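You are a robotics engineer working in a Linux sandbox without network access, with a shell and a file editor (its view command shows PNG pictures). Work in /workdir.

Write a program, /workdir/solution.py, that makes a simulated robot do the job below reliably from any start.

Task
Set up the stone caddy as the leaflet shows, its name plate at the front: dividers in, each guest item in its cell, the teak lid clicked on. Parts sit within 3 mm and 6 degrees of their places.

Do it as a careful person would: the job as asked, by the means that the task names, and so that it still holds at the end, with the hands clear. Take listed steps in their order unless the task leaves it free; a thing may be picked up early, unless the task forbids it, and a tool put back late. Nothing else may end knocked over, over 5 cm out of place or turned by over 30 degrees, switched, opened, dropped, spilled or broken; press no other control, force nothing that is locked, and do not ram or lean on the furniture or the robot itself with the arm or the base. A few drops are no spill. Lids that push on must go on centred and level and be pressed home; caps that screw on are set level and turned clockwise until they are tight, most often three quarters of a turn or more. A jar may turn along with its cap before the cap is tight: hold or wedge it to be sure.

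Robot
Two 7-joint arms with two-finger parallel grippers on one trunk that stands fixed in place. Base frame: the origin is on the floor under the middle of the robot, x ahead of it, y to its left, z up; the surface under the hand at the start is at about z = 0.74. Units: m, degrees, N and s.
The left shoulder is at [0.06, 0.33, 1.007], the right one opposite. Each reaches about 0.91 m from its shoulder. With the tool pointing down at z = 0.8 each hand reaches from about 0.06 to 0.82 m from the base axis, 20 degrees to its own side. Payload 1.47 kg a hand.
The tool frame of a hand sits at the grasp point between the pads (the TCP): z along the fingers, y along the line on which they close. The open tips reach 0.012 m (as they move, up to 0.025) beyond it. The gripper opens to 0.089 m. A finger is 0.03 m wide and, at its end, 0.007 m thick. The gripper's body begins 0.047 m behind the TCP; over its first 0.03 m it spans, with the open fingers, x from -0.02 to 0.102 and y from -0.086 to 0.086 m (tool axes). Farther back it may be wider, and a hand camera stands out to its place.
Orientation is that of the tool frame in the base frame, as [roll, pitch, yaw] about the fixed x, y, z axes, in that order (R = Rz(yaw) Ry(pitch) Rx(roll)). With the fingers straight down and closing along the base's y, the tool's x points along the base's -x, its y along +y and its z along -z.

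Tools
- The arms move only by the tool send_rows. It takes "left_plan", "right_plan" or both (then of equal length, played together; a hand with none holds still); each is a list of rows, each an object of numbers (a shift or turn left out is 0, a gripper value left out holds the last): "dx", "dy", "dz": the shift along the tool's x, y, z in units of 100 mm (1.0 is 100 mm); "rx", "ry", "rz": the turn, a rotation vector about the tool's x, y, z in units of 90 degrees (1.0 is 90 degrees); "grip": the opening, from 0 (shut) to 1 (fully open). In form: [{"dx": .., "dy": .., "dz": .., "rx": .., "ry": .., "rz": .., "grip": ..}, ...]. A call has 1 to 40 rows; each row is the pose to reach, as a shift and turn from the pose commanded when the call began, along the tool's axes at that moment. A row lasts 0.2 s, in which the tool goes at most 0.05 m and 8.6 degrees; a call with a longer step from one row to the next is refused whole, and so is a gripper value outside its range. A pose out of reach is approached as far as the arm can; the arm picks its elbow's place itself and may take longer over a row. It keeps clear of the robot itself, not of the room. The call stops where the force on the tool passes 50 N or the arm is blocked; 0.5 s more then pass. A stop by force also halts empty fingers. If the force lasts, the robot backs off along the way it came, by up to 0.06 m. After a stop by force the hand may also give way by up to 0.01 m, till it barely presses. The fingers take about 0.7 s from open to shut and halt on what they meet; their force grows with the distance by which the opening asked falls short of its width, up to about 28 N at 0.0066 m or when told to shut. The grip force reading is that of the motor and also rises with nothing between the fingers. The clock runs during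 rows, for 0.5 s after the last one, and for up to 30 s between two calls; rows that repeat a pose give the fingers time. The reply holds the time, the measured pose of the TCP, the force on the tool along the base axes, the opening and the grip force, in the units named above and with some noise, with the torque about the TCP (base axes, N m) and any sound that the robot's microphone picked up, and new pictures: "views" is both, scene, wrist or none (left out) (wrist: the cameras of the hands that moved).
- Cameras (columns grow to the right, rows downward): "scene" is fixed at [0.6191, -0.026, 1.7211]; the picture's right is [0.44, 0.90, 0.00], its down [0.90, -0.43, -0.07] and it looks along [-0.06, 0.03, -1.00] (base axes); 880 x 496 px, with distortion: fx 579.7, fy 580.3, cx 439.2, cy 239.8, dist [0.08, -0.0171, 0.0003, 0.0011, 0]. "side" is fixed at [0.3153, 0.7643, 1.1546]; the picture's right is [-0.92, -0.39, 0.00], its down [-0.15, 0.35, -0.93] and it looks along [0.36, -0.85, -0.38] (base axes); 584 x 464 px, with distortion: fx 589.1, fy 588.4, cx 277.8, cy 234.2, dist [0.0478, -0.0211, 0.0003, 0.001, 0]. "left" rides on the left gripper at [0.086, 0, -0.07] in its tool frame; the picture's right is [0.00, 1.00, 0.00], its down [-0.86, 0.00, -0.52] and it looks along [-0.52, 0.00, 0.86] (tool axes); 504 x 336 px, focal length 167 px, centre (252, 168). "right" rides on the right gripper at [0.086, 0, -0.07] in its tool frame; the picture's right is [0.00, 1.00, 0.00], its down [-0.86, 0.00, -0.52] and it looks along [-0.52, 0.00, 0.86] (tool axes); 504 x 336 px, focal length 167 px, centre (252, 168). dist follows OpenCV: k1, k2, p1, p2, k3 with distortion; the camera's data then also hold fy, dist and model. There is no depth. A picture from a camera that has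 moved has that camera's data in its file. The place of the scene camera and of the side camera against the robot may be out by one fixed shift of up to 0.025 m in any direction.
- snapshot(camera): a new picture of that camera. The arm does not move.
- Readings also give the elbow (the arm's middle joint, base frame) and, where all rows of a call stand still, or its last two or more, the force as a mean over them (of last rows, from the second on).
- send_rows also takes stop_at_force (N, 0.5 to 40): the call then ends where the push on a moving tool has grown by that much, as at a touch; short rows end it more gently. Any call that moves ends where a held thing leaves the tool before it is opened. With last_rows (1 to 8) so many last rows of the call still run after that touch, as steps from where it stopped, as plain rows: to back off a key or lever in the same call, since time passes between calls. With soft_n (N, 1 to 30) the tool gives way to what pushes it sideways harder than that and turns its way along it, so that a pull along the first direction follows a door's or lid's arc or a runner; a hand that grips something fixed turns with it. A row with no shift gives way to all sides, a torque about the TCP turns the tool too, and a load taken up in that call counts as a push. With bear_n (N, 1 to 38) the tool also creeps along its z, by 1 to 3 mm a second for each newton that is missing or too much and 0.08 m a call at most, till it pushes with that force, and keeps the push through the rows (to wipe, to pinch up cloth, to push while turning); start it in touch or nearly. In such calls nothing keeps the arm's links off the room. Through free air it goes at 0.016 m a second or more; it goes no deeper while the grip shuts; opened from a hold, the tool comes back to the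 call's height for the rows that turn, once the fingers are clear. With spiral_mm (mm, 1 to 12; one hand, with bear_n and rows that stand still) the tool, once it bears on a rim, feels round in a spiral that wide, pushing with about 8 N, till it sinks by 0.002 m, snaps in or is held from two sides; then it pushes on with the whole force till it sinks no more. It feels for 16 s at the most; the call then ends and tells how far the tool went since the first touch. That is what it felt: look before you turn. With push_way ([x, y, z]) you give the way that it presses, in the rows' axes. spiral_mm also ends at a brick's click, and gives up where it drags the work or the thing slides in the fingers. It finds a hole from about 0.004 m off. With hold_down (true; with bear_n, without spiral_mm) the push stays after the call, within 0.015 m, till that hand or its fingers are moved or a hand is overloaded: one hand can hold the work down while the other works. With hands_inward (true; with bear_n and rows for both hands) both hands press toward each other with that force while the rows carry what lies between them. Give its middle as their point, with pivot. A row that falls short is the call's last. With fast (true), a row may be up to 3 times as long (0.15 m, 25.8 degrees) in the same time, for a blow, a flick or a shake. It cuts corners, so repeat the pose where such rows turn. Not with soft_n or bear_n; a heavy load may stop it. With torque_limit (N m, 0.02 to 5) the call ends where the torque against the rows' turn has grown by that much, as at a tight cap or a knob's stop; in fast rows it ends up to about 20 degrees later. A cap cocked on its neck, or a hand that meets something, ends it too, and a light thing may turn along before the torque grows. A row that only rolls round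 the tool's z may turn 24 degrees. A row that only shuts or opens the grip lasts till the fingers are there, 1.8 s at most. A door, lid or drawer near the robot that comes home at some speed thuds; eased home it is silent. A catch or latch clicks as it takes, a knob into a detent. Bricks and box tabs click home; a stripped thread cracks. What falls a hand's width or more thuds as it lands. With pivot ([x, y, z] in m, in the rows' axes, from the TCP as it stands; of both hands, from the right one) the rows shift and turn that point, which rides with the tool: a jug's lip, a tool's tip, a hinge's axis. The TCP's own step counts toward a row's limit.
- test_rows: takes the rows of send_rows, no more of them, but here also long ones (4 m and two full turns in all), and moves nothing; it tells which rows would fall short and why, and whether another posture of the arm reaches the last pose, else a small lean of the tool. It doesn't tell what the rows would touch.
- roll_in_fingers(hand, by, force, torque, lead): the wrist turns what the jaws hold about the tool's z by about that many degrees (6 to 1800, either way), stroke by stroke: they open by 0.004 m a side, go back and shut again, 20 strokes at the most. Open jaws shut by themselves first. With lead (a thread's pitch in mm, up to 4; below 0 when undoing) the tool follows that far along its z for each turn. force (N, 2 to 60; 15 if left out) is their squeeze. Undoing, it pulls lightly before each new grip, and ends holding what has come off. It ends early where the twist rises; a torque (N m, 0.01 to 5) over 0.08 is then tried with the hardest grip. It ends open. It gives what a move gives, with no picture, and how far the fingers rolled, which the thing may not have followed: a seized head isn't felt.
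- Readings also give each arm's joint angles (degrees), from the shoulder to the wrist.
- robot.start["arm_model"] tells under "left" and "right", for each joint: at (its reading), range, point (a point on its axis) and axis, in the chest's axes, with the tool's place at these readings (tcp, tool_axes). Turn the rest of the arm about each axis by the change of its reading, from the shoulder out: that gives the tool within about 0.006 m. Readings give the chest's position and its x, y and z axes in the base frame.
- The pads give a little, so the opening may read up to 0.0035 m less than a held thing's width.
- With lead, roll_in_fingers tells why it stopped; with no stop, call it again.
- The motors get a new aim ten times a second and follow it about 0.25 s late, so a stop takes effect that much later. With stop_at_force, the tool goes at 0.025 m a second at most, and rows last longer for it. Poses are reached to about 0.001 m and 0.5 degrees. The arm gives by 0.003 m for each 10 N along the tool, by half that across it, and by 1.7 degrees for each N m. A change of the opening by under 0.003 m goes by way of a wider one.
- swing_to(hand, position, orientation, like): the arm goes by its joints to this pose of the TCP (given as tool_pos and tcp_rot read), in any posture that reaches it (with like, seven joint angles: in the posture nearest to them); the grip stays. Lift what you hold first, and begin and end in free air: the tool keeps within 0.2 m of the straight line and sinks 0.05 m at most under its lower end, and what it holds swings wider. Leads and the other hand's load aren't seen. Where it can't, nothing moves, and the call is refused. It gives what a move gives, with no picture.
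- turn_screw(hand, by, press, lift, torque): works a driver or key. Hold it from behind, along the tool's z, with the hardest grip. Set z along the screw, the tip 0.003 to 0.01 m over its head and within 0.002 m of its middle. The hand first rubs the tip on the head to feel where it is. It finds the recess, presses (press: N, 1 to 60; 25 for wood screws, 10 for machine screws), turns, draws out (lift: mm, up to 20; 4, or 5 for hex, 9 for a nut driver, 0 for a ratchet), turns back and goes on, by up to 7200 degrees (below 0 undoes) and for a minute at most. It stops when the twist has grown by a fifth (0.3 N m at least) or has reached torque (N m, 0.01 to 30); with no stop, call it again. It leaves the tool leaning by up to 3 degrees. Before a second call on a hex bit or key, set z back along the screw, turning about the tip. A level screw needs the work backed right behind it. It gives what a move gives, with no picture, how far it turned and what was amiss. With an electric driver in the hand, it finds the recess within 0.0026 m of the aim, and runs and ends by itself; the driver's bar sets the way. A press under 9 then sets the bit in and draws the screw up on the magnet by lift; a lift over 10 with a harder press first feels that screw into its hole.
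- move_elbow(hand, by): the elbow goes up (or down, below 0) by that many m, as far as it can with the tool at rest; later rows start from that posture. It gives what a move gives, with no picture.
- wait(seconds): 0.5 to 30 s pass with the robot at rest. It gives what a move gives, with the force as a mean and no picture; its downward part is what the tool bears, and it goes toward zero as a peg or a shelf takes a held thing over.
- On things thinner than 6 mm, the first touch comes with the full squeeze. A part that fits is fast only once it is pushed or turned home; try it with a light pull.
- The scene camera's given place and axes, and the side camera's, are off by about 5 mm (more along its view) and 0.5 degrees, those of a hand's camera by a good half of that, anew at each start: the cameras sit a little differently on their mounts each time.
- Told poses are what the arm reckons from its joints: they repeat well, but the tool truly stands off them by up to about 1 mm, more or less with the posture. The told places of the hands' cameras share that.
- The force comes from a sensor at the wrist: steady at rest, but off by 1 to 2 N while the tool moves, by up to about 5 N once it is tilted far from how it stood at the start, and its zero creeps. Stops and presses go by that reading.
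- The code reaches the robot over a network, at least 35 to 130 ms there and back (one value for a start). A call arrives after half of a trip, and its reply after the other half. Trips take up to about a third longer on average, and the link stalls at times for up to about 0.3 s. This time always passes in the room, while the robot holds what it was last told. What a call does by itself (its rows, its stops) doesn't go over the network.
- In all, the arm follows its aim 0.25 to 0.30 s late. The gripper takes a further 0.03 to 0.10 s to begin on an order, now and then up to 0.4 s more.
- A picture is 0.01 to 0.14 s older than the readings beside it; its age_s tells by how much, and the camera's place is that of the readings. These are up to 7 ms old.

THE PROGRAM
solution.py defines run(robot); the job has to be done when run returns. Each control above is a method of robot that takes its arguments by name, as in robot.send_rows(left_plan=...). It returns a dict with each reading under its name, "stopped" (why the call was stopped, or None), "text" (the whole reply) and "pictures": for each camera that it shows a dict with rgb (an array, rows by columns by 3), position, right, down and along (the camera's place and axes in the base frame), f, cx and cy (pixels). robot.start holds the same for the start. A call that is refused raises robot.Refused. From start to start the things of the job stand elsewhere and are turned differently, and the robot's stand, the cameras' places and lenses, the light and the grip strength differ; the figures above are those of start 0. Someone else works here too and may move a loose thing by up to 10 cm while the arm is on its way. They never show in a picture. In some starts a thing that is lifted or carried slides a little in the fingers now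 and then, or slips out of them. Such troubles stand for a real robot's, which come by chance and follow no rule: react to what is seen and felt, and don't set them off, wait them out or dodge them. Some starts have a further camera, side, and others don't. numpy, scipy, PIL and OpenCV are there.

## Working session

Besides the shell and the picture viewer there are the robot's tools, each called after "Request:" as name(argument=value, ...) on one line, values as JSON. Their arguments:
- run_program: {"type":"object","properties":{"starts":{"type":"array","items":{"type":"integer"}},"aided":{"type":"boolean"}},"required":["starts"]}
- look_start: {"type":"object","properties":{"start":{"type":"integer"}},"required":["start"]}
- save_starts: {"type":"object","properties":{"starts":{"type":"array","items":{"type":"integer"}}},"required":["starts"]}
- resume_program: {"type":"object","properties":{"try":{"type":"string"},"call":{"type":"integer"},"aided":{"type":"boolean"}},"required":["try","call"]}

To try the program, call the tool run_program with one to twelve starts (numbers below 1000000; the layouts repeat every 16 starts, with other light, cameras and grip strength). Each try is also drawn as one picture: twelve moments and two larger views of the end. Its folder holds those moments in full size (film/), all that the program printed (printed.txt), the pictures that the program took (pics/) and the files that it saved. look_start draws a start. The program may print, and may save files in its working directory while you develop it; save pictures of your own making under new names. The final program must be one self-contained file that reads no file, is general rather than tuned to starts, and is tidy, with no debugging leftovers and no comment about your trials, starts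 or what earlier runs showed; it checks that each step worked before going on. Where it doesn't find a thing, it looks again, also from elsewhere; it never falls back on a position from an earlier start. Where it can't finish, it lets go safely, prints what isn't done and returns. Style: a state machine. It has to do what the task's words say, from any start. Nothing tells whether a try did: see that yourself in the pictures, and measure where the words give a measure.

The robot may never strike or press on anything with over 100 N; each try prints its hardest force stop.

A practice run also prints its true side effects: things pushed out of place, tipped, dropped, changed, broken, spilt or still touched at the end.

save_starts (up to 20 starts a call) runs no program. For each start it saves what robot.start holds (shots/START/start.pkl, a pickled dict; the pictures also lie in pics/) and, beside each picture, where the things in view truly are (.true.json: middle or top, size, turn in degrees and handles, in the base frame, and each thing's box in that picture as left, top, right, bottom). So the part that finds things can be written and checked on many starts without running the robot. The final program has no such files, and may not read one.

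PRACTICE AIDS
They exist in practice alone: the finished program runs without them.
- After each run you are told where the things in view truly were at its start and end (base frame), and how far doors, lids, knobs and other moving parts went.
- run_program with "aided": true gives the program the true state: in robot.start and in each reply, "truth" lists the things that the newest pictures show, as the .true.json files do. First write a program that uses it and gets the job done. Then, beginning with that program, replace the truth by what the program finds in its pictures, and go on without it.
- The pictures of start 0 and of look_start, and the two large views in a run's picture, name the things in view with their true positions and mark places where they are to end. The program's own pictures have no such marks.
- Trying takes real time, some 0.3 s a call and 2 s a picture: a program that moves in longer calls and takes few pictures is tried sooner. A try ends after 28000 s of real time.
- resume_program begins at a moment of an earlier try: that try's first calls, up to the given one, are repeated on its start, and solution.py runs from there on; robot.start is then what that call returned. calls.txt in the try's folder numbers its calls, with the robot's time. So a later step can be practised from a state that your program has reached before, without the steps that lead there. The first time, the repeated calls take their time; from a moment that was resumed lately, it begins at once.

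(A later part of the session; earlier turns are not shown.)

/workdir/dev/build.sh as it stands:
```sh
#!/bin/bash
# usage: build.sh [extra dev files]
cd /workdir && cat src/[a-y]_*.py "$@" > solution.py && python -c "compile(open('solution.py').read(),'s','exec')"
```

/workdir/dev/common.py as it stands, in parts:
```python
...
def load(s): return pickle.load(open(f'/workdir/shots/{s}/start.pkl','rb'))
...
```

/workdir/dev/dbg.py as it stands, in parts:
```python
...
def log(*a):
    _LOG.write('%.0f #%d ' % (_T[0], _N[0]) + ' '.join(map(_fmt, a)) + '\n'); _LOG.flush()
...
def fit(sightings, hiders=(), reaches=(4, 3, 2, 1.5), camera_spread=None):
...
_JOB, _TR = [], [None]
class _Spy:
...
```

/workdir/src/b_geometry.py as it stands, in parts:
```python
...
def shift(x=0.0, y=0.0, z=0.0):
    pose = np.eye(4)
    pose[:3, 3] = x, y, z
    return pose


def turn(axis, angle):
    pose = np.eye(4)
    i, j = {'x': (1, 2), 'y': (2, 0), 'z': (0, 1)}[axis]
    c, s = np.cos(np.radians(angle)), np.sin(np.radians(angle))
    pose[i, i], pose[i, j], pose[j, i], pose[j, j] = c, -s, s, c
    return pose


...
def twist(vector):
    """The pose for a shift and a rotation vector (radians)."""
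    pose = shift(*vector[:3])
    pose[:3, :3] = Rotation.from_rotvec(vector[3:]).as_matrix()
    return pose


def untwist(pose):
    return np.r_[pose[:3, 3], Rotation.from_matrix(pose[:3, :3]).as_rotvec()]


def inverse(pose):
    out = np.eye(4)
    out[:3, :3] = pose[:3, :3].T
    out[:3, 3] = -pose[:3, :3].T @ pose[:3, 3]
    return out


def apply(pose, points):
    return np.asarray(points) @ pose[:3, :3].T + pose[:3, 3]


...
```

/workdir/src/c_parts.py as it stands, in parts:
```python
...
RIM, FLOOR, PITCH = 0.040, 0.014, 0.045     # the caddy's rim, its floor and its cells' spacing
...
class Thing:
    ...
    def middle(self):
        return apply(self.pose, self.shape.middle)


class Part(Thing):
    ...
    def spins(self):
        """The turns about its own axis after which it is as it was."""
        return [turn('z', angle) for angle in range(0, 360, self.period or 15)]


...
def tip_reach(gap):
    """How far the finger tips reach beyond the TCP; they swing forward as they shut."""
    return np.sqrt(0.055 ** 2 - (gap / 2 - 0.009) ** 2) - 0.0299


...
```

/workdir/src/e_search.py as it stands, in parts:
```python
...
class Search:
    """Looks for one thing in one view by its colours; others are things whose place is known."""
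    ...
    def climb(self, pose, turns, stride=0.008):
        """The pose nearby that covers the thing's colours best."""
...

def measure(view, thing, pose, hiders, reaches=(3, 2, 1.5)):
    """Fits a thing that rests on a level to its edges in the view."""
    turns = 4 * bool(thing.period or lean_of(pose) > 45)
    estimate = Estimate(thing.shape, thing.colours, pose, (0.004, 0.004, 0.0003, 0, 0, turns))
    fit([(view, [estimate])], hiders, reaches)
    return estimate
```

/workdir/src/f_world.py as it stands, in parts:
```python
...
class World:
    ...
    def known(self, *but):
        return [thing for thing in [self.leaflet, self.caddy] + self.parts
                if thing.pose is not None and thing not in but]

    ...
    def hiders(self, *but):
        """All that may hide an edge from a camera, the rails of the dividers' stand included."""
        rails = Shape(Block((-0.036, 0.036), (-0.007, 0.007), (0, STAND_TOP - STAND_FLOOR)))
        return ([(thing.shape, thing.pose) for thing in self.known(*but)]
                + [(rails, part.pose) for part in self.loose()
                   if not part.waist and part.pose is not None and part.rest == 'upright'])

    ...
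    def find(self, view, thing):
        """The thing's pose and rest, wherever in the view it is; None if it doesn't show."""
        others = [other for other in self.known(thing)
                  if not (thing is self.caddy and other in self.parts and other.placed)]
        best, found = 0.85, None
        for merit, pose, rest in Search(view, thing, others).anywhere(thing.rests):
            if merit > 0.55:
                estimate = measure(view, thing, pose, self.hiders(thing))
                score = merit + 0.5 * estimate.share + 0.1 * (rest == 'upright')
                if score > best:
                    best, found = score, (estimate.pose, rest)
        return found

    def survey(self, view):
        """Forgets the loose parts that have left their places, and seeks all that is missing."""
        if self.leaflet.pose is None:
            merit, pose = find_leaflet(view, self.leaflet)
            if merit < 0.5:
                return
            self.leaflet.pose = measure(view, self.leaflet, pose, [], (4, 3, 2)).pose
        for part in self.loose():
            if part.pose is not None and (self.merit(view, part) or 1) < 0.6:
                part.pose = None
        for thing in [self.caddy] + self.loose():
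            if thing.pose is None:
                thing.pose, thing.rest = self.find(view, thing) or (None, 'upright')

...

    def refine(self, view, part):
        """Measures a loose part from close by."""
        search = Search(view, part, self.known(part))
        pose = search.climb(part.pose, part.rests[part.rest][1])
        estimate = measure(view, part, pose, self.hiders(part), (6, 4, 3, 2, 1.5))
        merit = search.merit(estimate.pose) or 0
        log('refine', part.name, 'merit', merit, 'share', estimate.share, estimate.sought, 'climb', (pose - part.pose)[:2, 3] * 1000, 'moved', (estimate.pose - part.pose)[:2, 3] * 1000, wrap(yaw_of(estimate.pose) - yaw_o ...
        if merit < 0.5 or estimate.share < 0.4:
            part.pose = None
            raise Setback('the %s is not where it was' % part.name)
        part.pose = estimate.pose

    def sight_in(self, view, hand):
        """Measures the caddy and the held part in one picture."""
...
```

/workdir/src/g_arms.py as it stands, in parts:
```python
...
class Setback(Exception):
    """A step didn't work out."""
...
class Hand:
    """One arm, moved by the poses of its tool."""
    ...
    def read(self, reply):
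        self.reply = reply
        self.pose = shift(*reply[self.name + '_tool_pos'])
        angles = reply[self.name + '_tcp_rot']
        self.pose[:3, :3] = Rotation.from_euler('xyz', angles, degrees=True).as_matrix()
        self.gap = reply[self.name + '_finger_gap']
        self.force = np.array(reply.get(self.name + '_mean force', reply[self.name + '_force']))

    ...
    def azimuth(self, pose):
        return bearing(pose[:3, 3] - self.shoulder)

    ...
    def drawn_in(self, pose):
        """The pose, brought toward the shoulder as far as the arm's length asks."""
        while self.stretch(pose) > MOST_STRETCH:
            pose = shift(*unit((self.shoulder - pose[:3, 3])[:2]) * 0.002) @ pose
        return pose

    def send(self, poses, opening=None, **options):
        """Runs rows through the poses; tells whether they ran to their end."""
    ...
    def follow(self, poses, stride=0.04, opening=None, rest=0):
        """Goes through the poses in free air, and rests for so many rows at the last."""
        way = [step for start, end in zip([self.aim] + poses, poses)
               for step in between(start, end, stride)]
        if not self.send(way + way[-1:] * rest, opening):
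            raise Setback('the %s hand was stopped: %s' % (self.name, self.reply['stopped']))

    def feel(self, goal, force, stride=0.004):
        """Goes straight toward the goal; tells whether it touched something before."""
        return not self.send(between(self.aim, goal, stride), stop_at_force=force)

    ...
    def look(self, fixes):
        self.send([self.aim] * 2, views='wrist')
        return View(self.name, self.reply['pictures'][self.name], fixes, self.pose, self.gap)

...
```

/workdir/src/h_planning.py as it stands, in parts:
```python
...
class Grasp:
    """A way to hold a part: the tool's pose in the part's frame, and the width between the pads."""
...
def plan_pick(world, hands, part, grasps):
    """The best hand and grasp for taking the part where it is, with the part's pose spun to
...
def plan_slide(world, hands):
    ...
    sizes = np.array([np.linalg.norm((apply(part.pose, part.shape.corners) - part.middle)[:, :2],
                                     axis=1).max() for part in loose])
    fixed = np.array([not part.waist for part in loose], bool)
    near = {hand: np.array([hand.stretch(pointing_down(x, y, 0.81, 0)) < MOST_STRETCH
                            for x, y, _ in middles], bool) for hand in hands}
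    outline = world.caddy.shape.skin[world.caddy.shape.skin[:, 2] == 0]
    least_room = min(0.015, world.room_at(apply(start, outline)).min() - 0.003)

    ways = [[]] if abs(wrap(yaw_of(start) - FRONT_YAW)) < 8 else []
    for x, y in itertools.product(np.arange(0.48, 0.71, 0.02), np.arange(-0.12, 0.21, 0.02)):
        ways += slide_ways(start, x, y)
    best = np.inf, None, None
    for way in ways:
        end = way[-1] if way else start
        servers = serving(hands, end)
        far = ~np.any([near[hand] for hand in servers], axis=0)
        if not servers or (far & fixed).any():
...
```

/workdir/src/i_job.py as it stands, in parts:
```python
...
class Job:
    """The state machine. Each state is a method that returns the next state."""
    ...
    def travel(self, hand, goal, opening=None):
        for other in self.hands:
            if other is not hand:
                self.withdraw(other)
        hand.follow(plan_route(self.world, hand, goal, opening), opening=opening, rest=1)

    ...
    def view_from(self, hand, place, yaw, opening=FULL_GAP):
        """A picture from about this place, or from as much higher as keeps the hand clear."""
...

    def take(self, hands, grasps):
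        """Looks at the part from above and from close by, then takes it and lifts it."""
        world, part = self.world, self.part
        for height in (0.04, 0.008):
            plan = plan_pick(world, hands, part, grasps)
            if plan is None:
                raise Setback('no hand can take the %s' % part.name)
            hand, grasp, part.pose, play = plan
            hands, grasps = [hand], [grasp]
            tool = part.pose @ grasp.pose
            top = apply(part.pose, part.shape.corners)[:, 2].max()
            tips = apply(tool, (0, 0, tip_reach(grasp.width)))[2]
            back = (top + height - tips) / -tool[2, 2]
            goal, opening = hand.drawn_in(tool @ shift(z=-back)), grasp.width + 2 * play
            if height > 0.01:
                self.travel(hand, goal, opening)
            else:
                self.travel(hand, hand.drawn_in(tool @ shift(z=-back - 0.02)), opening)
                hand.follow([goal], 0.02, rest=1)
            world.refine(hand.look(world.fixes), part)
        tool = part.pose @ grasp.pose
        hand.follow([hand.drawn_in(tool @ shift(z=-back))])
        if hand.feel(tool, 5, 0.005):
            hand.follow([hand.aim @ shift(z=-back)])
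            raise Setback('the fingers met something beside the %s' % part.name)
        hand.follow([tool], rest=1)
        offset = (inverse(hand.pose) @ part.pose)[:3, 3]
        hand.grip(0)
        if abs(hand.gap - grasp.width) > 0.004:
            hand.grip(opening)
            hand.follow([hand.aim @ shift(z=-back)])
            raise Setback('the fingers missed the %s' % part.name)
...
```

```bash
cd /workdir/runs/008_start0 && cut -c1-230 log.txt; ls fits
```

```text
0 #0 > survey None None
10 #3 > read_plate None None
33 #8 plate 1.00 0.28
33 #8 > choose None None
33 #8 > pick_to_shift shampoo None
42 #10 refine shampoo merit 0.96 share 0.87 150 climb [3.00 0.00] moved [1.46 0.78] 0.00 at [451.48 104.97]
46 #13 refine shampoo merit 0.95 share 0.89 151 climb [1.00 -1.00] moved [0.15 0.18] 0.00 at [451.63 105.15]
54 #18 > set_down shampoo left
62 #22 > survey shampoo left
67 #25 > choose shampoo left
67 #25 > slide None left
86 #34 > survey None left
92 #37 > choose None left
92 #37 > calibrate long divider left
120 #47 > choose long divider left
120 #47 > pick_to_insert long divider left
130 #50 refine long divider merit 0.66 share 0.64 84 climb [1.00 23.00] moved [1.62 13.56] 0.41 at [540.61 344.09]
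134 #53 refine long divider merit 0.68 share 0.80 122 climb [-0.00 -10.00] moved [0.55 -9.96] -0.03 at [541.17 334.13]
141 #58 > insert long divider left
146 #60 sight long divider caddy [0.07 0.17] 0.07 275 328 held [0.88 -0.04 -0.02] [-0.02 0.12 0.01] 59 82 doubt [0.72 0.16 0.93] [0.19 0.94 0.15]
156 #66 insert long divider short 25.21 miss [0.52 -0.43] F [0.00 0.14 0.29] None
157 #67 > insert long divider left
160 #69 sight long divider caddy [-0.19 -0.06] -0.01 271 332 held [0.94 -0.03 -0.05] [-0.01 0.14 0.02] 59 85 doubt [0.78 0.15 0.93] [0.19 0.94 0.15]
170 #75 insert long divider short 25.16 miss [-0.01 -0.27] F [-0.33 0.07 0.25] None
171 #76 > insert long divider left
174 #78 sight long divider caddy [0.28 0.09] -0.01 263 334 held [1.06 -0.05 -0.09] [0.00 0.15 -0.00] 57 84 doubt [0.74 0.16 0.93] [0.19 0.94 0.15]
184 #84 insert long divider short 25.24 miss [0.22 -0.24] F [-0.11 0.19 -0.06] None
185 #85 > insert long divider left
188 #87 sight long divider caddy [-0.44 -0.09] 0.04 277 336 held [1.19 0.02 -0.14] [0.00 0.20 0.01] 61 84 doubt [0.68 0.16 0.93] [0.19 0.93 0.15]
198 #93 insert long divider short 23.97 miss [-1.03 0.13] F [-0.20 0.17 -0.06] None
199 #94 > give_up long divider left
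199 #94 cpu 17.59
006_1.jpg
010_2.jpg
013_3.jpg
028_4.jpg
047_5.jpg
050_6.jpg
053_7.jpg
060_8.jpg
069_9.jpg
078_10.jpg
087_11.jpg
```

```bash
cd /workdir/runs/008_start0/fits && python -c "
import cv2,numpy as np
cv2.imwrite('/workdir/dev/out/a.png',np.hstack([cv2.imread(f) for f in ('050_6.jpg','053_7.jpg','060_8.jpg')]))"
```

```text
(no output)
```

View /workdir/dev/out/a.png

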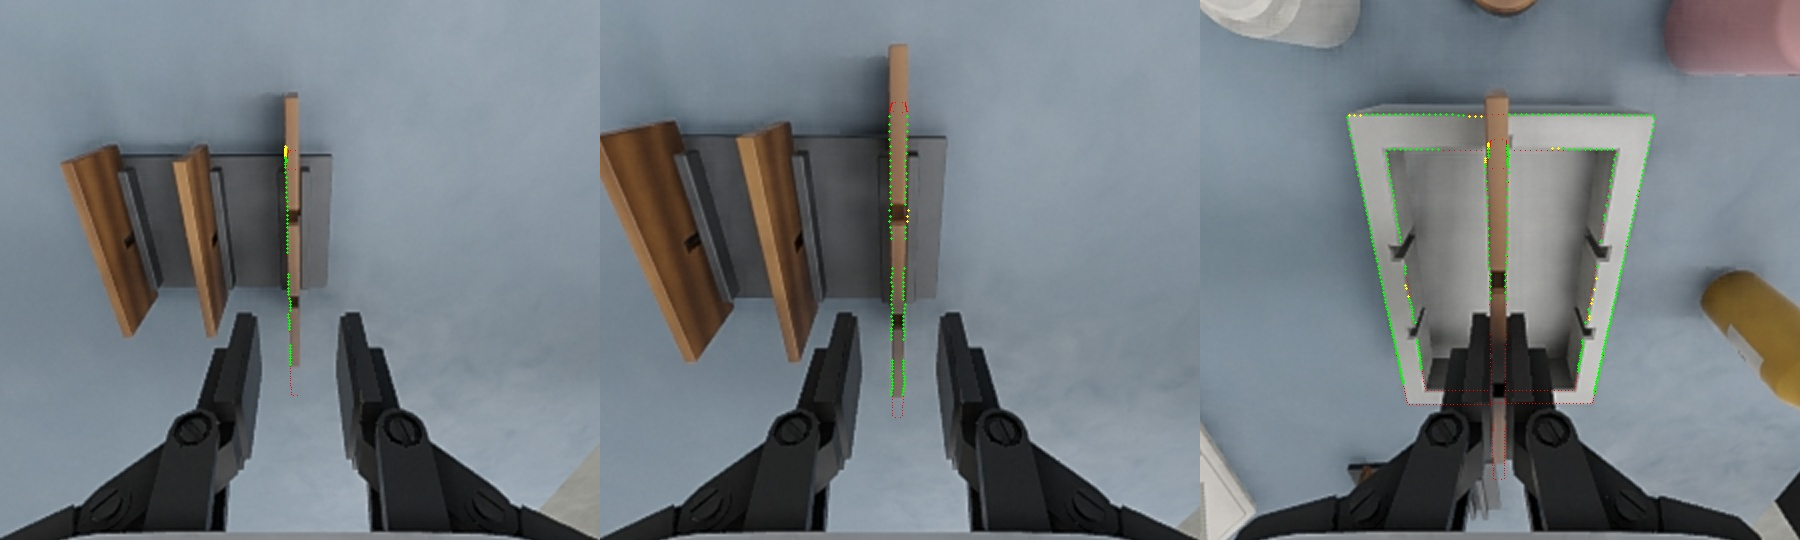

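```bash
cd /workdir && python - <<'E'
p='src/e_search.py'; s=open(p).read()
s=s.replace('''def measure(view, thing, pose, hiders, reaches=(3, 2, 1.5)):
    """Fits a thing that rests on a level to its edges in the view."""''','''def measure(views, thing, pose, hiders, reaches=(3, 2, 1.5)):
    """Fits a thing that rests on a level to its edges in the views."""''').replace("fit([(view, [estimate])], hiders, reaches)","fit([(view, [estimate]) for view in views], hiders, reaches)")
open(p,'w').write(s)
p='src/f_world.py'; s=open(p).read()
s=s.replace("measure(view, thing, pose","measure([view], thing, pose").replace("measure(view, self.leaflet","measure([view], self.leaflet")
s=s.replace('''    def refine(self, view, part):
        """Measures a loose part from close by."""
        search = Search(view, part, self.known(part))
        pose = search.climb(part.pose, part.rests[part.rest][1])
        estimate = measure(view, part, pose, self.hiders(part), (6, 4, 3, 2, 1.5))''','''    def refine(self, views, part):
        """Measures a loose part from close by; the last of the views must show it there."""
        search = Search(views[-1], part, self.known(part))
        pose = part.pose if views[1:] else search.climb(part.pose, part.rests[part.rest][1])
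        estimate = measure(views, part, pose, self.hiders(part), (6, 4, 3, 2, 1.5))''')
open(p,'w').write(s)
p='src/i_job.py'; s=open(p).read()
a=s.index('    def take(self'); b=s.index("        tool = part.pose @ grasp.pose\n        hand.follow([hand.drawn_in")
s=s[:a]+'''    def take(self, hands, grasps):
        """Looks at the part from one side and from close above, then takes it and lifts it."""
        world, part = self.world, self.part

        def plan():
            found = plan_pick(world, hands, part, grasps)
            if found is None:
                raise Setback('no hand can take the %s' % part.name)
            return found

        hand, grasp, part.pose, play = plan()
        tool, top = part.pose @ grasp.pose, apply(part.pose, part.shape.corners)[:, 2].max()
        roll = hand.roll(tool)
        yaw = hand.azimuth(tool) + roll - np.copysign(60, roll)
        views = [self.view_from(hand, (*part.middle[:2], top + 0.055), yaw)]
        world.refine(views, part)
        hands = [hand]
        hand, grasp, part.pose, play = plan()
        tool, opening = part.pose @ grasp.pose, grasp.width + 2 * play
        back = (top + 0.008 - apply(tool, (0, 0, tip_reach(grasp.width)))[2]) / -tool[2, 2]
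        self.travel(hand, hand.drawn_in(tool @ shift(z=-back - 0.02)), opening)
        hand.follow([hand.drawn_in(tool @ shift(z=-back))], 0.02, rest=1)
        world.refine(views + [hand.look(world.fixes)], part)
'''+s[b:]
open(p,'w').write(s)
p='src/h_planning.py'; s=open(p).read()
s=s.replace("FRONT_YAW)) < 8 else","FRONT_YAW)) < 3 else")
open(p,'w').write(s)
E
dev/build.sh dev/dbg.py; cp runs/008_start0/views/state047.pkl dev/resume.pkl; sed -n 44,50p runs/008_start0/calls.txt | cut -c1-200
```

```text
44 114.0 s send_rows
45 115.0 s send_rows
46 119.0 s send_rows
47 120.0 s send_rows
48 125.4 s send_rows
49 128.8 s send_rows
50 129.9 s send_rows
```

Request:
resume_program(try="008_start0", call=47, aided=true)

```text
start 0: the program ran to its end; ended at 238 s after 66 calls; force stops 0; side effects: hk short divider0 is still touched; picture: runs/009_start0/film.png
truly, at the start (base frame, m): stone caddy middle [0.625, 0.125, 0.76], turned -39.0 degrees; long divider middle [0.543, 0.318, 0.766], turned -86.0 degrees; short divider middle [0.587, 0.321, 0.766], turned -86.0 degrees; short divider middle [0.632, 0.325, 0.766], turned -86.0 degrees; guest shampoo bottle middle [0.452, 0.104, 0.786], turned -179.0 degrees; guest body lotion bottle middle [0.439, -0.028, 0.786], turned -90.0 degrees; guest shower gel bottle middle [0.673, -0.151, 0.786], turned 167.0 degrees; bath salts box middle [0.778, -0.168, 0.769], turned -146.0 degrees; shower cap box middle [0.627, -0.283, 0.769], turned 92.0 degrees; cotton jar middle [0.595, -0.037, 0.766], turned -38.0 degrees; teak lid middle [0.521, -0.047, 0.747], turned 37.0 degrees; divider stand middle [0.587, 0.321, 0.748], turned -86.0 degrees
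truly, at the end (base frame, m): stone caddy middle [0.522, 0.079, 0.76], turned -90.0 degrees; long divider middle [0.522, 0.078, 0.774], turned -90.0 degrees; short divider middle [0.27, 0.409, 0.972], turned 90.0 degrees; short divider middle [0.632, 0.325, 0.766], turned -86.0 degrees; guest shampoo bottle middle [0.381, 0.104, 0.786], turned -179.0 degrees; guest body lotion bottle middle [0.439, -0.028, 0.786], turned -90.0 degrees; guest shower gel bottle middle [0.673, -0.151, 0.786], turned 167.0 degrees; bath salts box middle [0.778, -0.168, 0.769], turned -146.0 degrees; shower cap box middle [0.627, -0.283, 0.769], turned 92.0 degrees; cotton jar middle [0.595, -0.037, 0.766], turned -38.0 degrees; teak lid middle [0.521, -0.047, 0.747], turned 37.0 degrees; divider stand middle [0.587, 0.321, 0.748], turned -86.0 degrees
Setback: the hand has no room at the place of the first short divider
Setback: the first short divider is not to be seen
Setback: the first short divider is not to be seen
Setback: the first short divider is not to be seen
Setback: the first short divider is not to be seen
Setback: the first short divider is not to be seen
Setback: the first short divider is not to be seen
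Not done: first short divider, second short divider, shampoo, body lotion, shower gel, bath salts, shower cap, cotton jar, teak lid
```

```bash
cd /workdir/runs/009_start0 && cut -c1-230 log.txt | head -20; ls fits; cd fits; python -c "
import cv2,numpy as np,glob
F=sorted(glob.glob('*.jpg'))
cv2.imwrite('/workdir/dev/out/a.png',np.hstack([cv2.imread(f) for f in F[1:3]]))"
```

```text
0 #0 > survey None None
128 #4 > choose None None
128 #4 > pick_to_insert long divider left
136 #7 refine long divider merit 0.75 share 0.96 188 climb [4.00 -10.00] moved [2.92 -12.17] 0.39 at [541.91 318.36]
142 #10 refine long divider merit 0.54 share 0.89 350 climb [0.00 0.00] moved [0.31 0.11] 0.02 at [542.22 318.47]
149 #15 > insert long divider left
153 #17 sight long divider caddy [-0.02 0.27] 0.05 268 332 held [-0.38 -0.07 0.14] [0.01 -0.20 -0.03] 80 82 doubt [0.33 0.15 0.91] [0.16 0.66 0.14]
162 #22 insert long divider short 25.79 miss [0.54 -0.23] F [-0.24 0.40 0.39] None
162 #23 > insert long divider left
165 #25 sight long divider caddy [-0.04 -0.23] 0.01 267 330 held [-0.15 -0.01 0.09] [0.03 -0.03 -0.02] 82 82 doubt [0.32 0.15 0.91] [0.16 0.65 0.14]
176 #31 insert long divider short 26.10 miss [-0.02 0.83] F [-0.16 0.14 0.09] None
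176 #32 > insert long divider left
179 #34 sight long divider caddy [-0.08 0.07] -0.02 285 333 held [-0.03 0.05 0.28] [0.02 -0.02 0.01] 81 83 doubt [0.33 0.15 0.63] [0.16 0.45 0.14]
192 #40 insert long divider short 0.12 miss [0.04 -0.50] F [-0.01 0.39 0.91] None
197 #44 > survey long divider left
204 #47 > choose long divider left
204 #47 > pick_to_insert first short divider left
213 #50 refine first short divider merit 0.81 share 0.98 139 climb [2.00 -5.00] moved [2.13 -5.83] -0.35 at [586.73 321.77]
219 #53 refine first short divider merit 0.59 share 0.96 279 climb [0.00 0.00] moved [0.37 -0.01] 0.08 at [587.10 321.76]
226 #58 > insert first short divider left
007_1.jpg
010_2.jpg
017_3.jpg
025_4.jpg
034_5.jpg
050_6.jpg
053_7.jpg
```

View /workdir/dev/out/a.png

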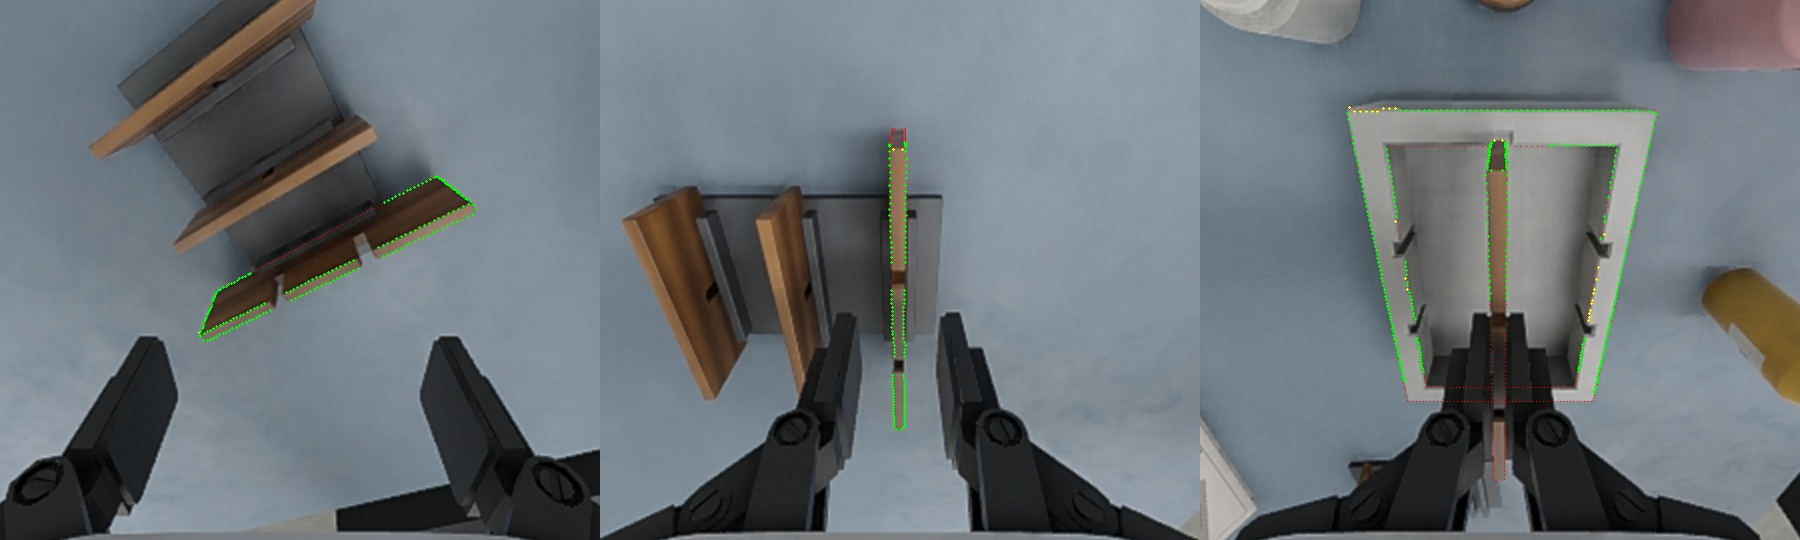

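```bash
cd /workdir && head -3 runs/009_start0/calls.txt; sed -n 78,84p runs/009_start0/calls.txt; cat > dev/e6.py <<'E'
import pickle
def run(robot):
    h=Hand(robot,'left',1)
    S=pickle.load(open('/workdir/runs/009_start0/views/044.pkl','rb')) if 0 else None
    st=pickle.load(open('/workdir/runs/009_start0/views/034.pkl','rb'))['state']
    C=st['things']['caddy'][0]; hold=st['held']['left'][1]
    seats=[C@shift(z=FLOOR)@turn('z',a)@inverse(hold) for a in (0,180)]
    seat=max(seats,key=lambda s:s[:3,0]@h.pose[:3,0])
    def m(goal): 
        u=untwist(inverse(goal)@h.pose); return np.round(np.r_[u[:3]*1000,np.degrees(u[3:])],2).tolist()
    goal=shift(z=.029)@seat
    for up,rest in ((.004,3),(.01,3),(.02,3)):
        aim=goal
        print('up',up)
        for i in range(5):
            h.follow([shift(z=up)@aim]*2+[aim],0.01,rest=rest)
            miss=untwist(inverse(h.pose)@goal); print('  ',m(goal),'aim',m(aim)); aim=aim@twist(.8*miss)
    print('slow descent in free air')
    h.follow([shift(z=.06)@seat],rest=3)
    for z in np.arange(.058,.029,-.004):
        h.follow([shift(z=z)@seat],.002,rest=0); print('  ',m(shift(z=z)@seat))
E
dev/build.sh dev/e6.py
```

```text
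1 5.2 s swing_to
2 10.1 s swing_to
3 10.2 s snapshot
78 175.5 s send_rows
79 176.4 s send_rows
80 178.2 s send_rows
81 179.3 s send_rows
82 181.2 s send_rows
83 183.1 s send_rows
84 184.9 s send_rows
```

Request:
resume_program(try="009_start0", call=81)

```text
start 0: the program ran to its end; ended at 221 s after 24 calls; force stops 0; side effects: hk long divider is still touched; picture: runs/010_start0/film.png
truly, at the start (base frame, m): stone caddy middle [0.625, 0.125, 0.76], turned -39.0 degrees; long divider middle [0.543, 0.318, 0.766], turned -86.0 degrees; short divider middle [0.587, 0.321, 0.766], turned -86.0 degrees; short divider middle [0.632, 0.325, 0.766], turned -86.0 degrees; guest shampoo bottle middle [0.452, 0.104, 0.786], turned -179.0 degrees; guest body lotion bottle middle [0.439, -0.028, 0.786], turned -90.0 degrees; guest shower gel bottle middle [0.673, -0.151, 0.786], turned 167.0 degrees; bath salts box middle [0.778, -0.168, 0.769], turned -146.0 degrees; shower cap box middle [0.627, -0.283, 0.769], turned 92.0 degrees; cotton jar middle [0.595, -0.037, 0.766], turned -38.0 degrees; teak lid middle [0.521, -0.047, 0.747], turned 37.0 degrees; divider stand middle [0.587, 0.321, 0.748], turned -86.0 degrees
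truly, at the end (base frame, m): stone caddy middle [0.522, 0.079, 0.76], turned -90.0 degrees; long divider middle [0.522, 0.078, 0.803], turned -89.0 degrees; short divider middle [0.587, 0.321, 0.766], turned -86.0 degrees; short divider middle [0.632, 0.325, 0.766], turned -86.0 degrees; guest shampoo bottle middle [0.381, 0.104, 0.786], turned -179.0 degrees; guest body lotion bottle middle [0.439, -0.028, 0.786], turned -90.0 degrees; guest shower gel bottle middle [0.673, -0.151, 0.786], turned 167.0 degrees; bath salts box middle [0.778, -0.168, 0.769], turned -146.0 degrees; shower cap box middle [0.627, -0.283, 0.769], turned 92.0 degrees; cotton jar middle [0.595, -0.037, 0.766], turned -38.0 degrees; teak lid middle [0.521, -0.047, 0.747], turned 37.0 degrees; divider stand middle [0.587, 0.321, 0.748], turned -86.0 degrees; leaflet middle [0.85, 0.149, 0.873], turned -92.0 degrees
up 0.004
   [0.08, -0.28, 0.0, -0.26, -0.04, -0.14] aim [0.08, -0.28, 0.0, -0.26, -0.04, -0.14]
   [-0.13, 0.12, 0.3, 0.14, 0.16, -0.14] aim [-0.06, -0.11, 0.3, -0.07, 0.13, -0.25]
   [-0.02, -0.18, 0.4, 0.14, 0.16, 0.26] aim [-0.06, -0.31, 0.65, 0.04, 0.26, 0.04]
   [-0.23, 0.22, 0.0, -0.36, -0.14, -0.24] aim [-0.28, -0.06, 0.57, -0.35, 0.1, -0.25]
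   [0.08, -0.38, -0.4, 0.04, 0.06, 0.26] aim [-0.16, -0.49, 0.18, -0.25, 0.19, 0.06]
up 0.01
   [-0.12, -0.18, 0.0, 0.04, 0.06, -0.24] aim [-0.12, -0.18, 0.0, 0.04, 0.06, -0.24]
   [-0.12, -0.18, 0.3, -0.36, -0.04, 0.26] aim [-0.22, -0.33, 0.3, -0.33, 0.01, 0.07]
   [-0.32, 0.02, -0.1, 0.04, 0.16, -0.24] aim [-0.52, -0.28, 0.15, -0.22, 0.18, -0.22]
   [0.08, -0.08, -0.2, -0.06, 0.06, 0.26] aim [-0.38, -0.36, -0.03, -0.29, 0.21, 0.09]
   [0.08, 0.02, 0.0, -0.06, 0.06, -0.24] aim [-0.32, -0.33, 0.01, -0.34, 0.26, -0.19]
up 0.02
   [-0.12, 0.02, -0.1, -0.06, 0.06, -0.24] aim [-0.12, 0.02, -0.1, -0.06, 0.06, -0.24]
   [0.28, -0.28, 0.5, -0.06, 0.06, 0.26] aim [0.18, -0.27, 0.43, -0.11, 0.11, 0.07]
   [-0.22, 0.12, -0.1, -0.06, 0.06, -0.24] aim [-0.1, -0.1, 0.23, -0.16, 0.16, -0.22]
   [0.08, -0.08, 0.4, 0.04, 0.06, 0.26] aim [0.02, -0.2, 0.65, -0.11, 0.21, 0.09]
   [-0.22, -0.58, -0.7, 0.04, 0.06, -0.24] aim [-0.22, -0.77, -0.13, -0.08, 0.26, -0.19]
slow descent in free air
   [-0.13, 0.02, 0.7, 0.04, 0.06, -0.24]
   [0.18, -0.28, 0.3, 0.04, 0.16, -0.24]
   [-0.13, 0.22, 0.5, 0.04, 0.16, -0.24]
   [-0.02, 0.02, -0.2, 0.04, 0.06, -0.24]
   [0.37, -0.18, 0.6, 0.04, 0.06, -0.24]
   [0.38, -0.18, -0.1, 0.04, 0.06, -0.24]
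   [0.48, -0.28, 0.21, 0.04, 0.06, -0.24]
   [0.57, -0.18, 0.61, 0.04, 0.06, -0.24]
```

```bash
cd /workdir && cat > dev/e6.py <<'E'
import pickle
def run(robot):
    h=Hand(robot,'left',1)
    h.follow([shift(z=.01)@h.aim],rest=3)
    base=h.aim; out=[]
    def rec(tag):
        u=untwist(inverse(base)@h.pose); a=untwist(inverse(base)@h.aim)
        out.append((tag,np.r_[a[:3]*1000,np.degrees(a[3:])],np.r_[u[:3]*1000,np.degrees(u[3:])],h.reply['left_joint angles']))
    for a in list(np.arange(0,1.6,.1))+list(np.arange(1.5,-.1,-.1)):
        h.follow([base@turn('z',a)],rest=1); rec('rz')
    for a in list(np.arange(0,3,.2))+list(np.arange(3,-.1,-.2)):
        h.follow([base@shift(a/1000)],rest=1); rec('x')
    rng=np.random.default_rng(0)
    for k,(w,rest) in enumerate(((shift(z=-.005)@turn('z',3),3),(shift(z=-.005)@turn('z',3),8),(shift(.004,.004,-.005)@turn('z',3)@turn('x',1.5)@turn('y',1.5),3))):
        for i in range(10):
            g=base@twist(rng.uniform(-1,1,6)*np.r_[.001,.001,.001,.008,.008,.008])
            h.follow([g@w,g@w,g],rest=rest); rec('w%d'%k)
    pickle.dump(out,open('o.pkl','wb'))
E
dev/build.sh dev/e6.py
```

```text
(no output)
```

Request:
resume_program(try="009_start0", call=81)

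```text
start 0: the program ran to its end; ended at 312 s after 94 calls; force stops 0; side effects: hk long divider is still touched; picture: runs/011_start0/film.png
truly, at the start (base frame, m): stone caddy middle [0.625, 0.125, 0.76], turned -39.0 degrees; long divider middle [0.543, 0.318, 0.766], turned -86.0 degrees; short divider middle [0.587, 0.321, 0.766], turned -86.0 degrees; short divider middle [0.632, 0.325, 0.766], turned -86.0 degrees; guest shampoo bottle middle [0.452, 0.104, 0.786], turned -179.0 degrees; guest body lotion bottle middle [0.439, -0.028, 0.786], turned -90.0 degrees; guest shower gel bottle middle [0.673, -0.151, 0.786], turned 167.0 degrees; bath salts box middle [0.778, -0.168, 0.769], turned -146.0 degrees; shower cap box middle [0.627, -0.283, 0.769], turned 92.0 degrees; cotton jar middle [0.595, -0.037, 0.766], turned -38.0 degrees; teak lid middle [0.521, -0.047, 0.747], turned 37.0 degrees; divider stand middle [0.587, 0.321, 0.748], turned -86.0 degrees
truly, at the end (base frame, m): stone caddy middle [0.522, 0.079, 0.76], turned -90.0 degrees; long divider middle [0.521, 0.078, 0.817], turned -90.0 degrees; short divider middle [0.587, 0.321, 0.766], turned -86.0 degrees; short divider middle [0.632, 0.325, 0.766], turned -86.0 degrees; guest shampoo bottle middle [0.381, 0.104, 0.786], turned -179.0 degrees; guest body lotion bottle middle [0.439, -0.028, 0.786], turned -90.0 degrees; guest shower gel bottle middle [0.673, -0.151, 0.786], turned 167.0 degrees; bath salts box middle [0.778, -0.168, 0.769], turned -146.0 degrees; shower cap box middle [0.627, -0.283, 0.769], turned 92.0 degrees; cotton jar middle [0.595, -0.037, 0.766], turned -38.0 degrees; teak lid middle [0.521, -0.047, 0.747], turned 37.0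 degrees; divider stand middle [0.587, 0.321, 0.748], turned -86.0 degrees; leaflet middle [0.85, 0.149, 0.873], turned -92.0 degrees
```

```bash
cd /workdir && python - <<'E'
import pickle,numpy as np
np.set_printoptions(precision=2,suppress=True,linewidth=200)
o=pickle.load(open('runs/011_start0/o.pkl','rb'))
print('rz',[(round(a[5],1),round(u[5],2)) for t,a,u,q in o if t=='rz'].__repr__().replace('np.float64',''))
print('q7',[q[6] for t,a,u,q in o if t=='rz'])
print('x',[(round(a[0],1),round(u[0],1)) for t,a,u,q in o if t=='x'].__repr__().replace('np.float64',''))
print(np.array([q for t,a,u,q in o if t=='x'])[:16].T)
for k in range(3):
    e=np.array([u-a for t,a,u,q in o if t=='w%d'%k]); print(k,e.mean(0),e.std(0))
print(e)
E
```

```text
rz [((0.0), (0.0)), ((0.1), (0.0)), ((0.2), (0.0)), ((0.3), (0.0)), ((0.4), (0.5)), ((0.5), (0.5)), ((0.6), (0.5)), ((0.7), (0.5)), ((0.8), (0.5)), ((0.9), (1.0)), ((1.0), (1.0)), ((1.1), (1.0)), ((1.2), (1.0)), ((1.3), (1.0)), ((1.4), (1.5)), ((1.5), (1.5)), ((1.5), (1.5)), ((1.4), (1.5)), ((1.3), (1.5)), ((1.2), (1.5)), ((1.1), (1.0)), ((1.0), (1.0)), ((0.9), (1.0)), ((0.8), (1.0)), ((0.7), (1.0)), ((0.6), (0.5)), ((0.5), (0.5)), ((0.4), (0.5)), ((0.3), (0.5)), ((0.2), (0.5)), ((0.1), (-0.1)), ((-0.0), (0.0))]
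q7 [-57.2, -57.2, -57.2, -57.2, -57.6, -57.6, -57.6, -57.6, -57.6, -58.1, -58.1, -58.1, -58.1, -58.1, -58.6, -58.6, -58.6, -58.6, -58.6, -58.6, -58.1, -58.1, -58.1, -58.1, -58.1, -57.6, -57.6, -57.6, -57.6, -57.6, -57.1, -57.1]
x [((0.0), (-0.4)), ((0.2), (-0.4)), ((0.4), (0.6)), ((0.6), (0.5)), ((0.8), (0.5)), ((1.0), (0.8)), ((1.2), (0.8)), ((1.4), (1.9)), ((1.6), (1.8)), ((1.8), (1.8)), ((2.0), (1.8)), ((2.2), (1.8)), ((2.4), (1.8)), ((2.6), (2.7)), ((2.8), (2.6)), ((3.0), (2.6)), ((2.8), (2.6)), ((2.6), (2.6)), ((2.4), (2.6)), ((2.2), (2.6)), ((2.0), (1.6)), ((1.8), (1.7)), ((1.6), (1.7)), ((1.4), (1.7)), ((1.2), (1.7)), ((1.0), (1.7)), ((0.8), (0.8)), ((0.6), (0.9)), ((0.4), (0.9)), ((0.2), (0.2)), ((0.0), (0.3))]
[[ 15.7  15.7  15.7  15.7  15.7  15.8  15.8  15.9  15.8  15.8  15.8  15.8  15.8  15.9  15.9  15.9]
 [ 19.1  19.1  19.1  19.1  19.1  19.3  19.3  19.3  19.3  19.3  19.3  19.3  19.3  19.4  19.3  19.3]
 [ 13.6  13.6  13.6  13.6  13.6  13.6  13.6  13.6  13.6  13.6  13.6  13.6  13.6  13.6  13.6  13.6]
 [114.1 114.1 114.  114.  114.  113.8 113.8 113.8 113.8 113.8 113.8 113.8 113.8 113.8 113.8 113.8]
 [ -5.6  -5.6  -5.6  -5.6  -5.6  -5.7  -5.7  -5.7  -5.7  -5.7  -5.7  -5.7  -5.7  -5.7  -5.7  -5.7]
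 [ 47.1  47.1  47.1  47.1  47.1  47.2  47.2  47.2  47.2  47.2  47.2  47.2  47.2  47.2  47.2  47.2]
 [-57.1 -57.1 -57.  -57.  -57.  -57.  -57.  -56.9 -56.9 -56.9 -56.9 -56.9 -56.9 -56.8 -56.8 -56.8]]
0 [ 0.11 -0.17 -0.02 -0.22  0.06  0.02] [0.16 0.16 0.26 0.14 0.07 0.09]
1 [-0.01 -0.05 -0.08 -0.11  0.03  0.03] [0.3  0.22 0.27 0.13 0.13 0.08]
2 [-0.57 -0.22 -0.17 -0.04  0.05 -0.  ] [0.21 0.18 0.23 0.13 0.08 0.15]
[[-0.69 -0.57 -0.14 -0.06  0.02  0.24]
 [-0.67 -0.25  0.15  0.09 -0.08 -0.15]
 [-0.11 -0.22 -0.27 -0.02  0.01 -0.02]
 [-0.41 -0.33 -0.2   0.22  0.08 -0.08]
 [-0.71 -0.23 -0.39 -0.2  -0.02 -0.1 ]
 [-0.91  0.05 -0.17 -0.04  0.21  0.01]
 [-0.69 -0.05  0.17 -0.2   0.11  0.26]
 [-0.38 -0.46 -0.46 -0.23  0.01 -0.03]
 [-0.56 -0.02 -0.49  0.05  0.07  0.09]
 [-0.57 -0.12  0.06 -0.02  0.11 -0.23]]
```

```bash
cd /workdir && cat > dev/e7.py <<'E'
def restore(robot,f):
    job=Job(_Spy(robot)); _JOB.append(job); st=pickle.load(open(f,'rb'))['state']; w=job.world
    w.fixes.update(st['fixes']); w.room+=0.1; w.front_known=job.caddy_set=True
    for th in [w.leaflet,w.caddy]+w.parts: th.pose,th.rest,th.placed=st['things'][th.name]
    for h in job.hands:
        h.calibrated=bool(w.fixes[h.name].any()); n,h.hold=st['held'][h.name]; h.parked=not n
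        if n: h.held=job.part=[p for p in w.parts if p.name==n][0]; job.hand=h; job.grasp=Grasp(h.held.head)
    return job
E
cat > dev/e6.py <<'E'
def run(robot):
    job=restore(robot,'/workdir/runs/009_start0/views/034.pkl'); w=job.world; h=job.hand; part=job.part
    home=max([part.home@s for s in part.spins()],key=lambda s:(w.caddy.pose@s@inverse(h.hold))[:3,0]@h.pose[:3,0])
    def m(seat):
        u=untwist(inverse(seat)@h.pose); return np.r_[u[:3]*1000,np.degrees(u[5])]
    for dx,dy in [(0,0),(.5,0),(-.5,0),(1,0),(-1,0),(1.5,0),(-1.5,0),(0,.5),(0,-.5),(0,1),(0,-1),(0,1.5),(0,-1.5),(0,2.2),(2.2,0)]:
        h.follow([shift(z=.034)@w.caddy.pose@home@inverse(h.hold)],.01,rest=2)
        hold=h.hold; w.sight_in(h.look(w.fixes),h); seat=w.caddy.pose@home@inverse(h.hold)
        g=shift(z=.028)@seat@shift(dx/1000,dy/1000)
        h.follow([g@shift(z=-.005)@turn('z',3)]*2+[g],rest=3); m0=m(seat)
        h.feel(shift(z=-.008)@g,4,.002); m1=m(seat)
        log('TRY',dx,dy,'before',m0,'after',m1)
        if m1[2]<-24:
            h.send([h.aim]*10,bear_n=7); m2=m(seat); log('TRY    bear',m2,h.force,h.reply['stopped']); h.aim=h.pose
            if m2[2]<-23:
                t=h.reply['t'];h.send([h.aim]*5,bear_n=8,spiral_mm=3); log('TRY    spiral',m(seat),h.force,h.reply['t']-t,h.reply['stopped']); h.aim=h.pose
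        h.follow([shift(z=seat[2,3]+.034-h.aim[2,3])@h.aim],.01)
    print(h.reply['text'])
E
dev/build.sh dev/dbg.py dev/e7.py dev/e6.py
```

```text
(no output)
```

Request:
resume_program(try="009_start0", call=81)

```text
start 0: the program ran to its end; ended at 315 s after 82 calls; force stops 0; side effects: hk long divider is still touched; picture: runs/012_start0/film.png
truly, at the start (base frame, m): stone caddy middle [0.625, 0.125, 0.76], turned -39.0 degrees; long divider middle [0.543, 0.318, 0.766], turned -86.0 degrees; short divider middle [0.587, 0.321, 0.766], turned -86.0 degrees; short divider middle [0.632, 0.325, 0.766], turned -86.0 degrees; guest shampoo bottle middle [0.452, 0.104, 0.786], turned -179.0 degrees; guest body lotion bottle middle [0.439, -0.028, 0.786], turned -90.0 degrees; guest shower gel bottle middle [0.673, -0.151, 0.786], turned 167.0 degrees; bath salts box middle [0.778, -0.168, 0.769], turned -146.0 degrees; shower cap box middle [0.627, -0.283, 0.769], turned 92.0 degrees; cotton jar middle [0.595, -0.037, 0.766], turned -38.0 degrees; teak lid middle [0.521, -0.047, 0.747], turned 37.0 degrees; divider stand middle [0.587, 0.321, 0.748], turned -86.0 degrees
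truly, at the end (base frame, m): stone caddy middle [0.523, 0.083, 0.76], turned -90.0 degrees; long divider middle [0.52, 0.079, 0.805], turned -90.0 degrees; short divider middle [0.587, 0.321, 0.766], turned -86.0 degrees; short divider middle [0.632, 0.325, 0.766], turned -86.0 degrees; guest shampoo bottle middle [0.381, 0.104, 0.786], turned -179.0 degrees; guest body lotion bottle middle [0.439, -0.028, 0.786], turned -90.0 degrees; guest shower gel bottle middle [0.673, -0.151, 0.786], turned 167.0 degrees; bath salts box middle [0.778, -0.168, 0.769], turned -146.0 degrees; shower cap box middle [0.627, -0.283, 0.769], turned 92.0 degrees; cotton jar middle [0.595, -0.037, 0.766], turned -38.0 degrees; teak lid middle [0.521, -0.047, 0.747], turned 37.0 degrees; divider stand middle [0.587, 0.321, 0.748], turned -86.0 degrees; leaflet middle [0.85, 0.149, 0.873], turned -92.0 degrees
t: 315.4
left_tool_pos: [0.5204, 0.0774, 0.8308]
left_tcp_rot: [178.9, 8.2, -90.1]
left_force: [-0.2, 0.0, -0.1]
left_wrist_torque: [0.0, -0.02, 0.0]
left_finger_gap: 0.0049
left_grip_force: 27.0
left_joint angles: [19.5, 24.1, 12.8, 108.3, -14.4, 54.2, -49.5]
left_elbow: [0.2131, 0.2633, 1.253]
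right_tool_pos: [0.2698, -0.4101, 1.0]
right_tcp_rot: [179.9, 0.0, -90.1]
right_force: [0.2, 0.1, 0.2]
right_wrist_torque: [-0.01, 0.03, 0.0]
right_finger_gap: 0.0887
right_grip_force: 0.1
right_joint angles: [-22.1, -52.8, 0.9, 152.1, 0.7, 80.8, 68.4]
right_elbow: [-0.1262, -0.253, 1.2259]
left joints allow a turn about the tool's z of: [150.0, -270.0]
chest position: [-0.0001, -0.0001, 1.007]
chest axes: [[1.0, 0.0, 0.0], [0.0, 1.0, 0.0], [0.0, 0.0, 1.0]]
```

```bash
cd /workdir && grep TRY runs/012_start0/log.txt | cut -c1-330;  grep sight runs/012_start0/log.txt | cut -c1-120
```

```text
185 #4 TRY 0 0 before [0.02 -0.07 -28.52 0.13] after [0.51 -0.57 -25.31 0.13]
188 #5 TRY    bear [-0.10 -0.88 -22.62 0.13] [-1.85 1.68 5.68] None
194 #10 TRY 0.50 0 before [1.03 0.45 -25.51 -0.06] after [0.54 0.54 -24.21 0.04]
197 #11 TRY    bear [0.37 -0.16 -20.31 0.04] [-1.20 1.68 5.19] None
204 #16 TRY -0.50 0 before [-0.45 0.20 -24.73 -0.09] after [-1.01 0.29 -22.12 0.01]
211 #21 TRY 1 0 before [0.80 0.84 -28.03 -0.21] after [1.36 0.03 -23.55 -0.11]
218 #26 TRY -1 0 before [-2.64 0.81 -27.78 0.08] after [-2.67 0.50 -23.68 0.18]
225 #31 TRY 1.50 0 before [0.65 0.42 -27.98 -0.44] after [0.80 0.11 -24.78 -0.44]
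228 #32 TRY    bear [0.37 -0.21 -21.06 -0.34] [-1.45 1.16 5.19] None
234 #37 TRY -1.50 0 before [-2.42 0.56 -24.42 0.17] after [-2.54 0.65 -22.91 0.27]
241 #42 TRY 0 0.50 before [-2.09 0.75 -28.44 -0.01] after [-1.19 0.43 -23.09 -0.01]
248 #47 TRY 0 -0.50 before [-3.03 0.16 -28.24 -0.03] after [-2.96 0.44 -24.73 -0.03]
251 #48 TRY    bear [-2.70 -0.88 -20.35 -0.03] [-1.59 1.62 5.16] None
257 #53 TRY 0 1 before [-1.80 2.04 -24.71 -0.14] after [-1.38 1.83 -22.24 -0.24]
265 #58 TRY 0 -1 before [-2.93 -0.30 -27.90 0.08] after [-2.14 -0.72 -22.86 0.08]
272 #63 TRY 0 1.50 before [-3.29 1.96 -27.53 0.08] after [-2.78 1.44 -23.97 0.08]
278 #68 TRY 0 -1.50 before [-3.45 -0.98 -27.81 -0.04] after [-2.91 -0.79 -24.95 -0.14]
281 #69 TRY    bear [-2.84 -1.70 -22.75 0.06] [-2.00 -0.16 5.67] None
288 #74 TRY 0 2.20 before [-3.63 3.16 -25.14 -0.12] after [-3.70 2.96 -24.93 -0.12]
290 #75 TRY    bear [-3.68 2.35 -23.32 0.08] [-1.72 0.41 5.89] None
307 #76 TRY    spiral [-5.37 2.48 -15.43 -4.47] [-0.63 -1.90 7.45] 16.90 None
314 #81 TRY 2.20 0 before [-5.01 2.82 -21.80 0.27] after [-4.47 2.29 -16.42 0.37]
182 #2 sight long divider caddy [0.15 0.20] -0.02 280 328 held [-0.09 0.02 0.28] [0.03 -0.02 -0.02] 81 83 doubt [0.32 0.
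191 #8 sight long divider caddy [-0.10 -0.20] -0.08 276 328 held [-0.50 -0.01 -0.29] [0.02 0.63 -0.01] 78 80 doubt [0.35
200 #14 sight long divider caddy [-0.18 0.17] 0.11 278 327 held [-0.08 -0.00 -0.33] [0.05 0.50 -0.04] 76 80 doubt [0.57 
207 #19 sight long divider caddy [-0.46 -0.09] 0.47 271 333 held [-0.66 0.10 -0.62] [0.06 1.06 0.01] 76 79 doubt [0.39 0
214 #24 sight long divider caddy [0.07 -0.25] -0.00 278 334 held [0.19 -0.05 -0.28] [-0.00 0.37 -0.01] 76 78 doubt [0.40
221 #29 sight long divider caddy [-0.11 0.39] -0.00 279 329 held [0.08 -0.04 -0.25] [0.01 0.37 -0.02] 76 78 doubt [0.41 
231 #35 sight long divider caddy [0.01 -0.06] -0.10 281 332 held [-0.04 -0.02 -0.39] [0.00 0.47 0.02] 73 77 doubt [0.58 
238 #40 sight long divider caddy [-0.07 -0.21] 0.11 295 333 held [-0.65 0.09 -0.63] [0.04 1.01 0.00] 72 74 doubt [0.43 0
245 #45 sight long divider caddy [-0.12 -0.02] -0.09 286 338 held [0.22 0.03 -0.28] [0.03 0.35 -0.02] 72 75 doubt [0.43 
254 #51 sight long divider caddy [0.21 0.10] 0.02 283 335 held [0.10 -0.03 -0.39] [0.02 0.47 -0.03] 69 74 doubt [0.61 0.
261 #56 sight long divider caddy [-0.01 0.36] 0.01 292 340 held [-0.00 0.06 -0.35] [-0.00 0.45 0.01] 70 74 doubt [0.61 0
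268 #61 sight long divider caddy [0.15 -0.12] -0.04 288 339 held [-0.57 -0.09 -0.59] [-0.01 1.06 -0.05] 70 73 doubt [0.4
275 #66 sight long divider caddy [-0.24 -0.08] 0.07 294 342 held [0.05 0.09 -0.17] [0.01 0.31 0.01] 70 72 doubt [0.47 0.
284 #72 sight long divider caddy [0.00 -0.26] 0.00 300 341 held [-0.26 0.06 -0.34] [-0.02 0.74 0.03] 68 70 doubt [0.50 0
310 #79 sight long divider caddy [1.21 1.02] -0.41 211 335 held [0.46 0.00 -0.23] [0.01 0.33 0.00] 52 71 doubt [0.69 0.1
```

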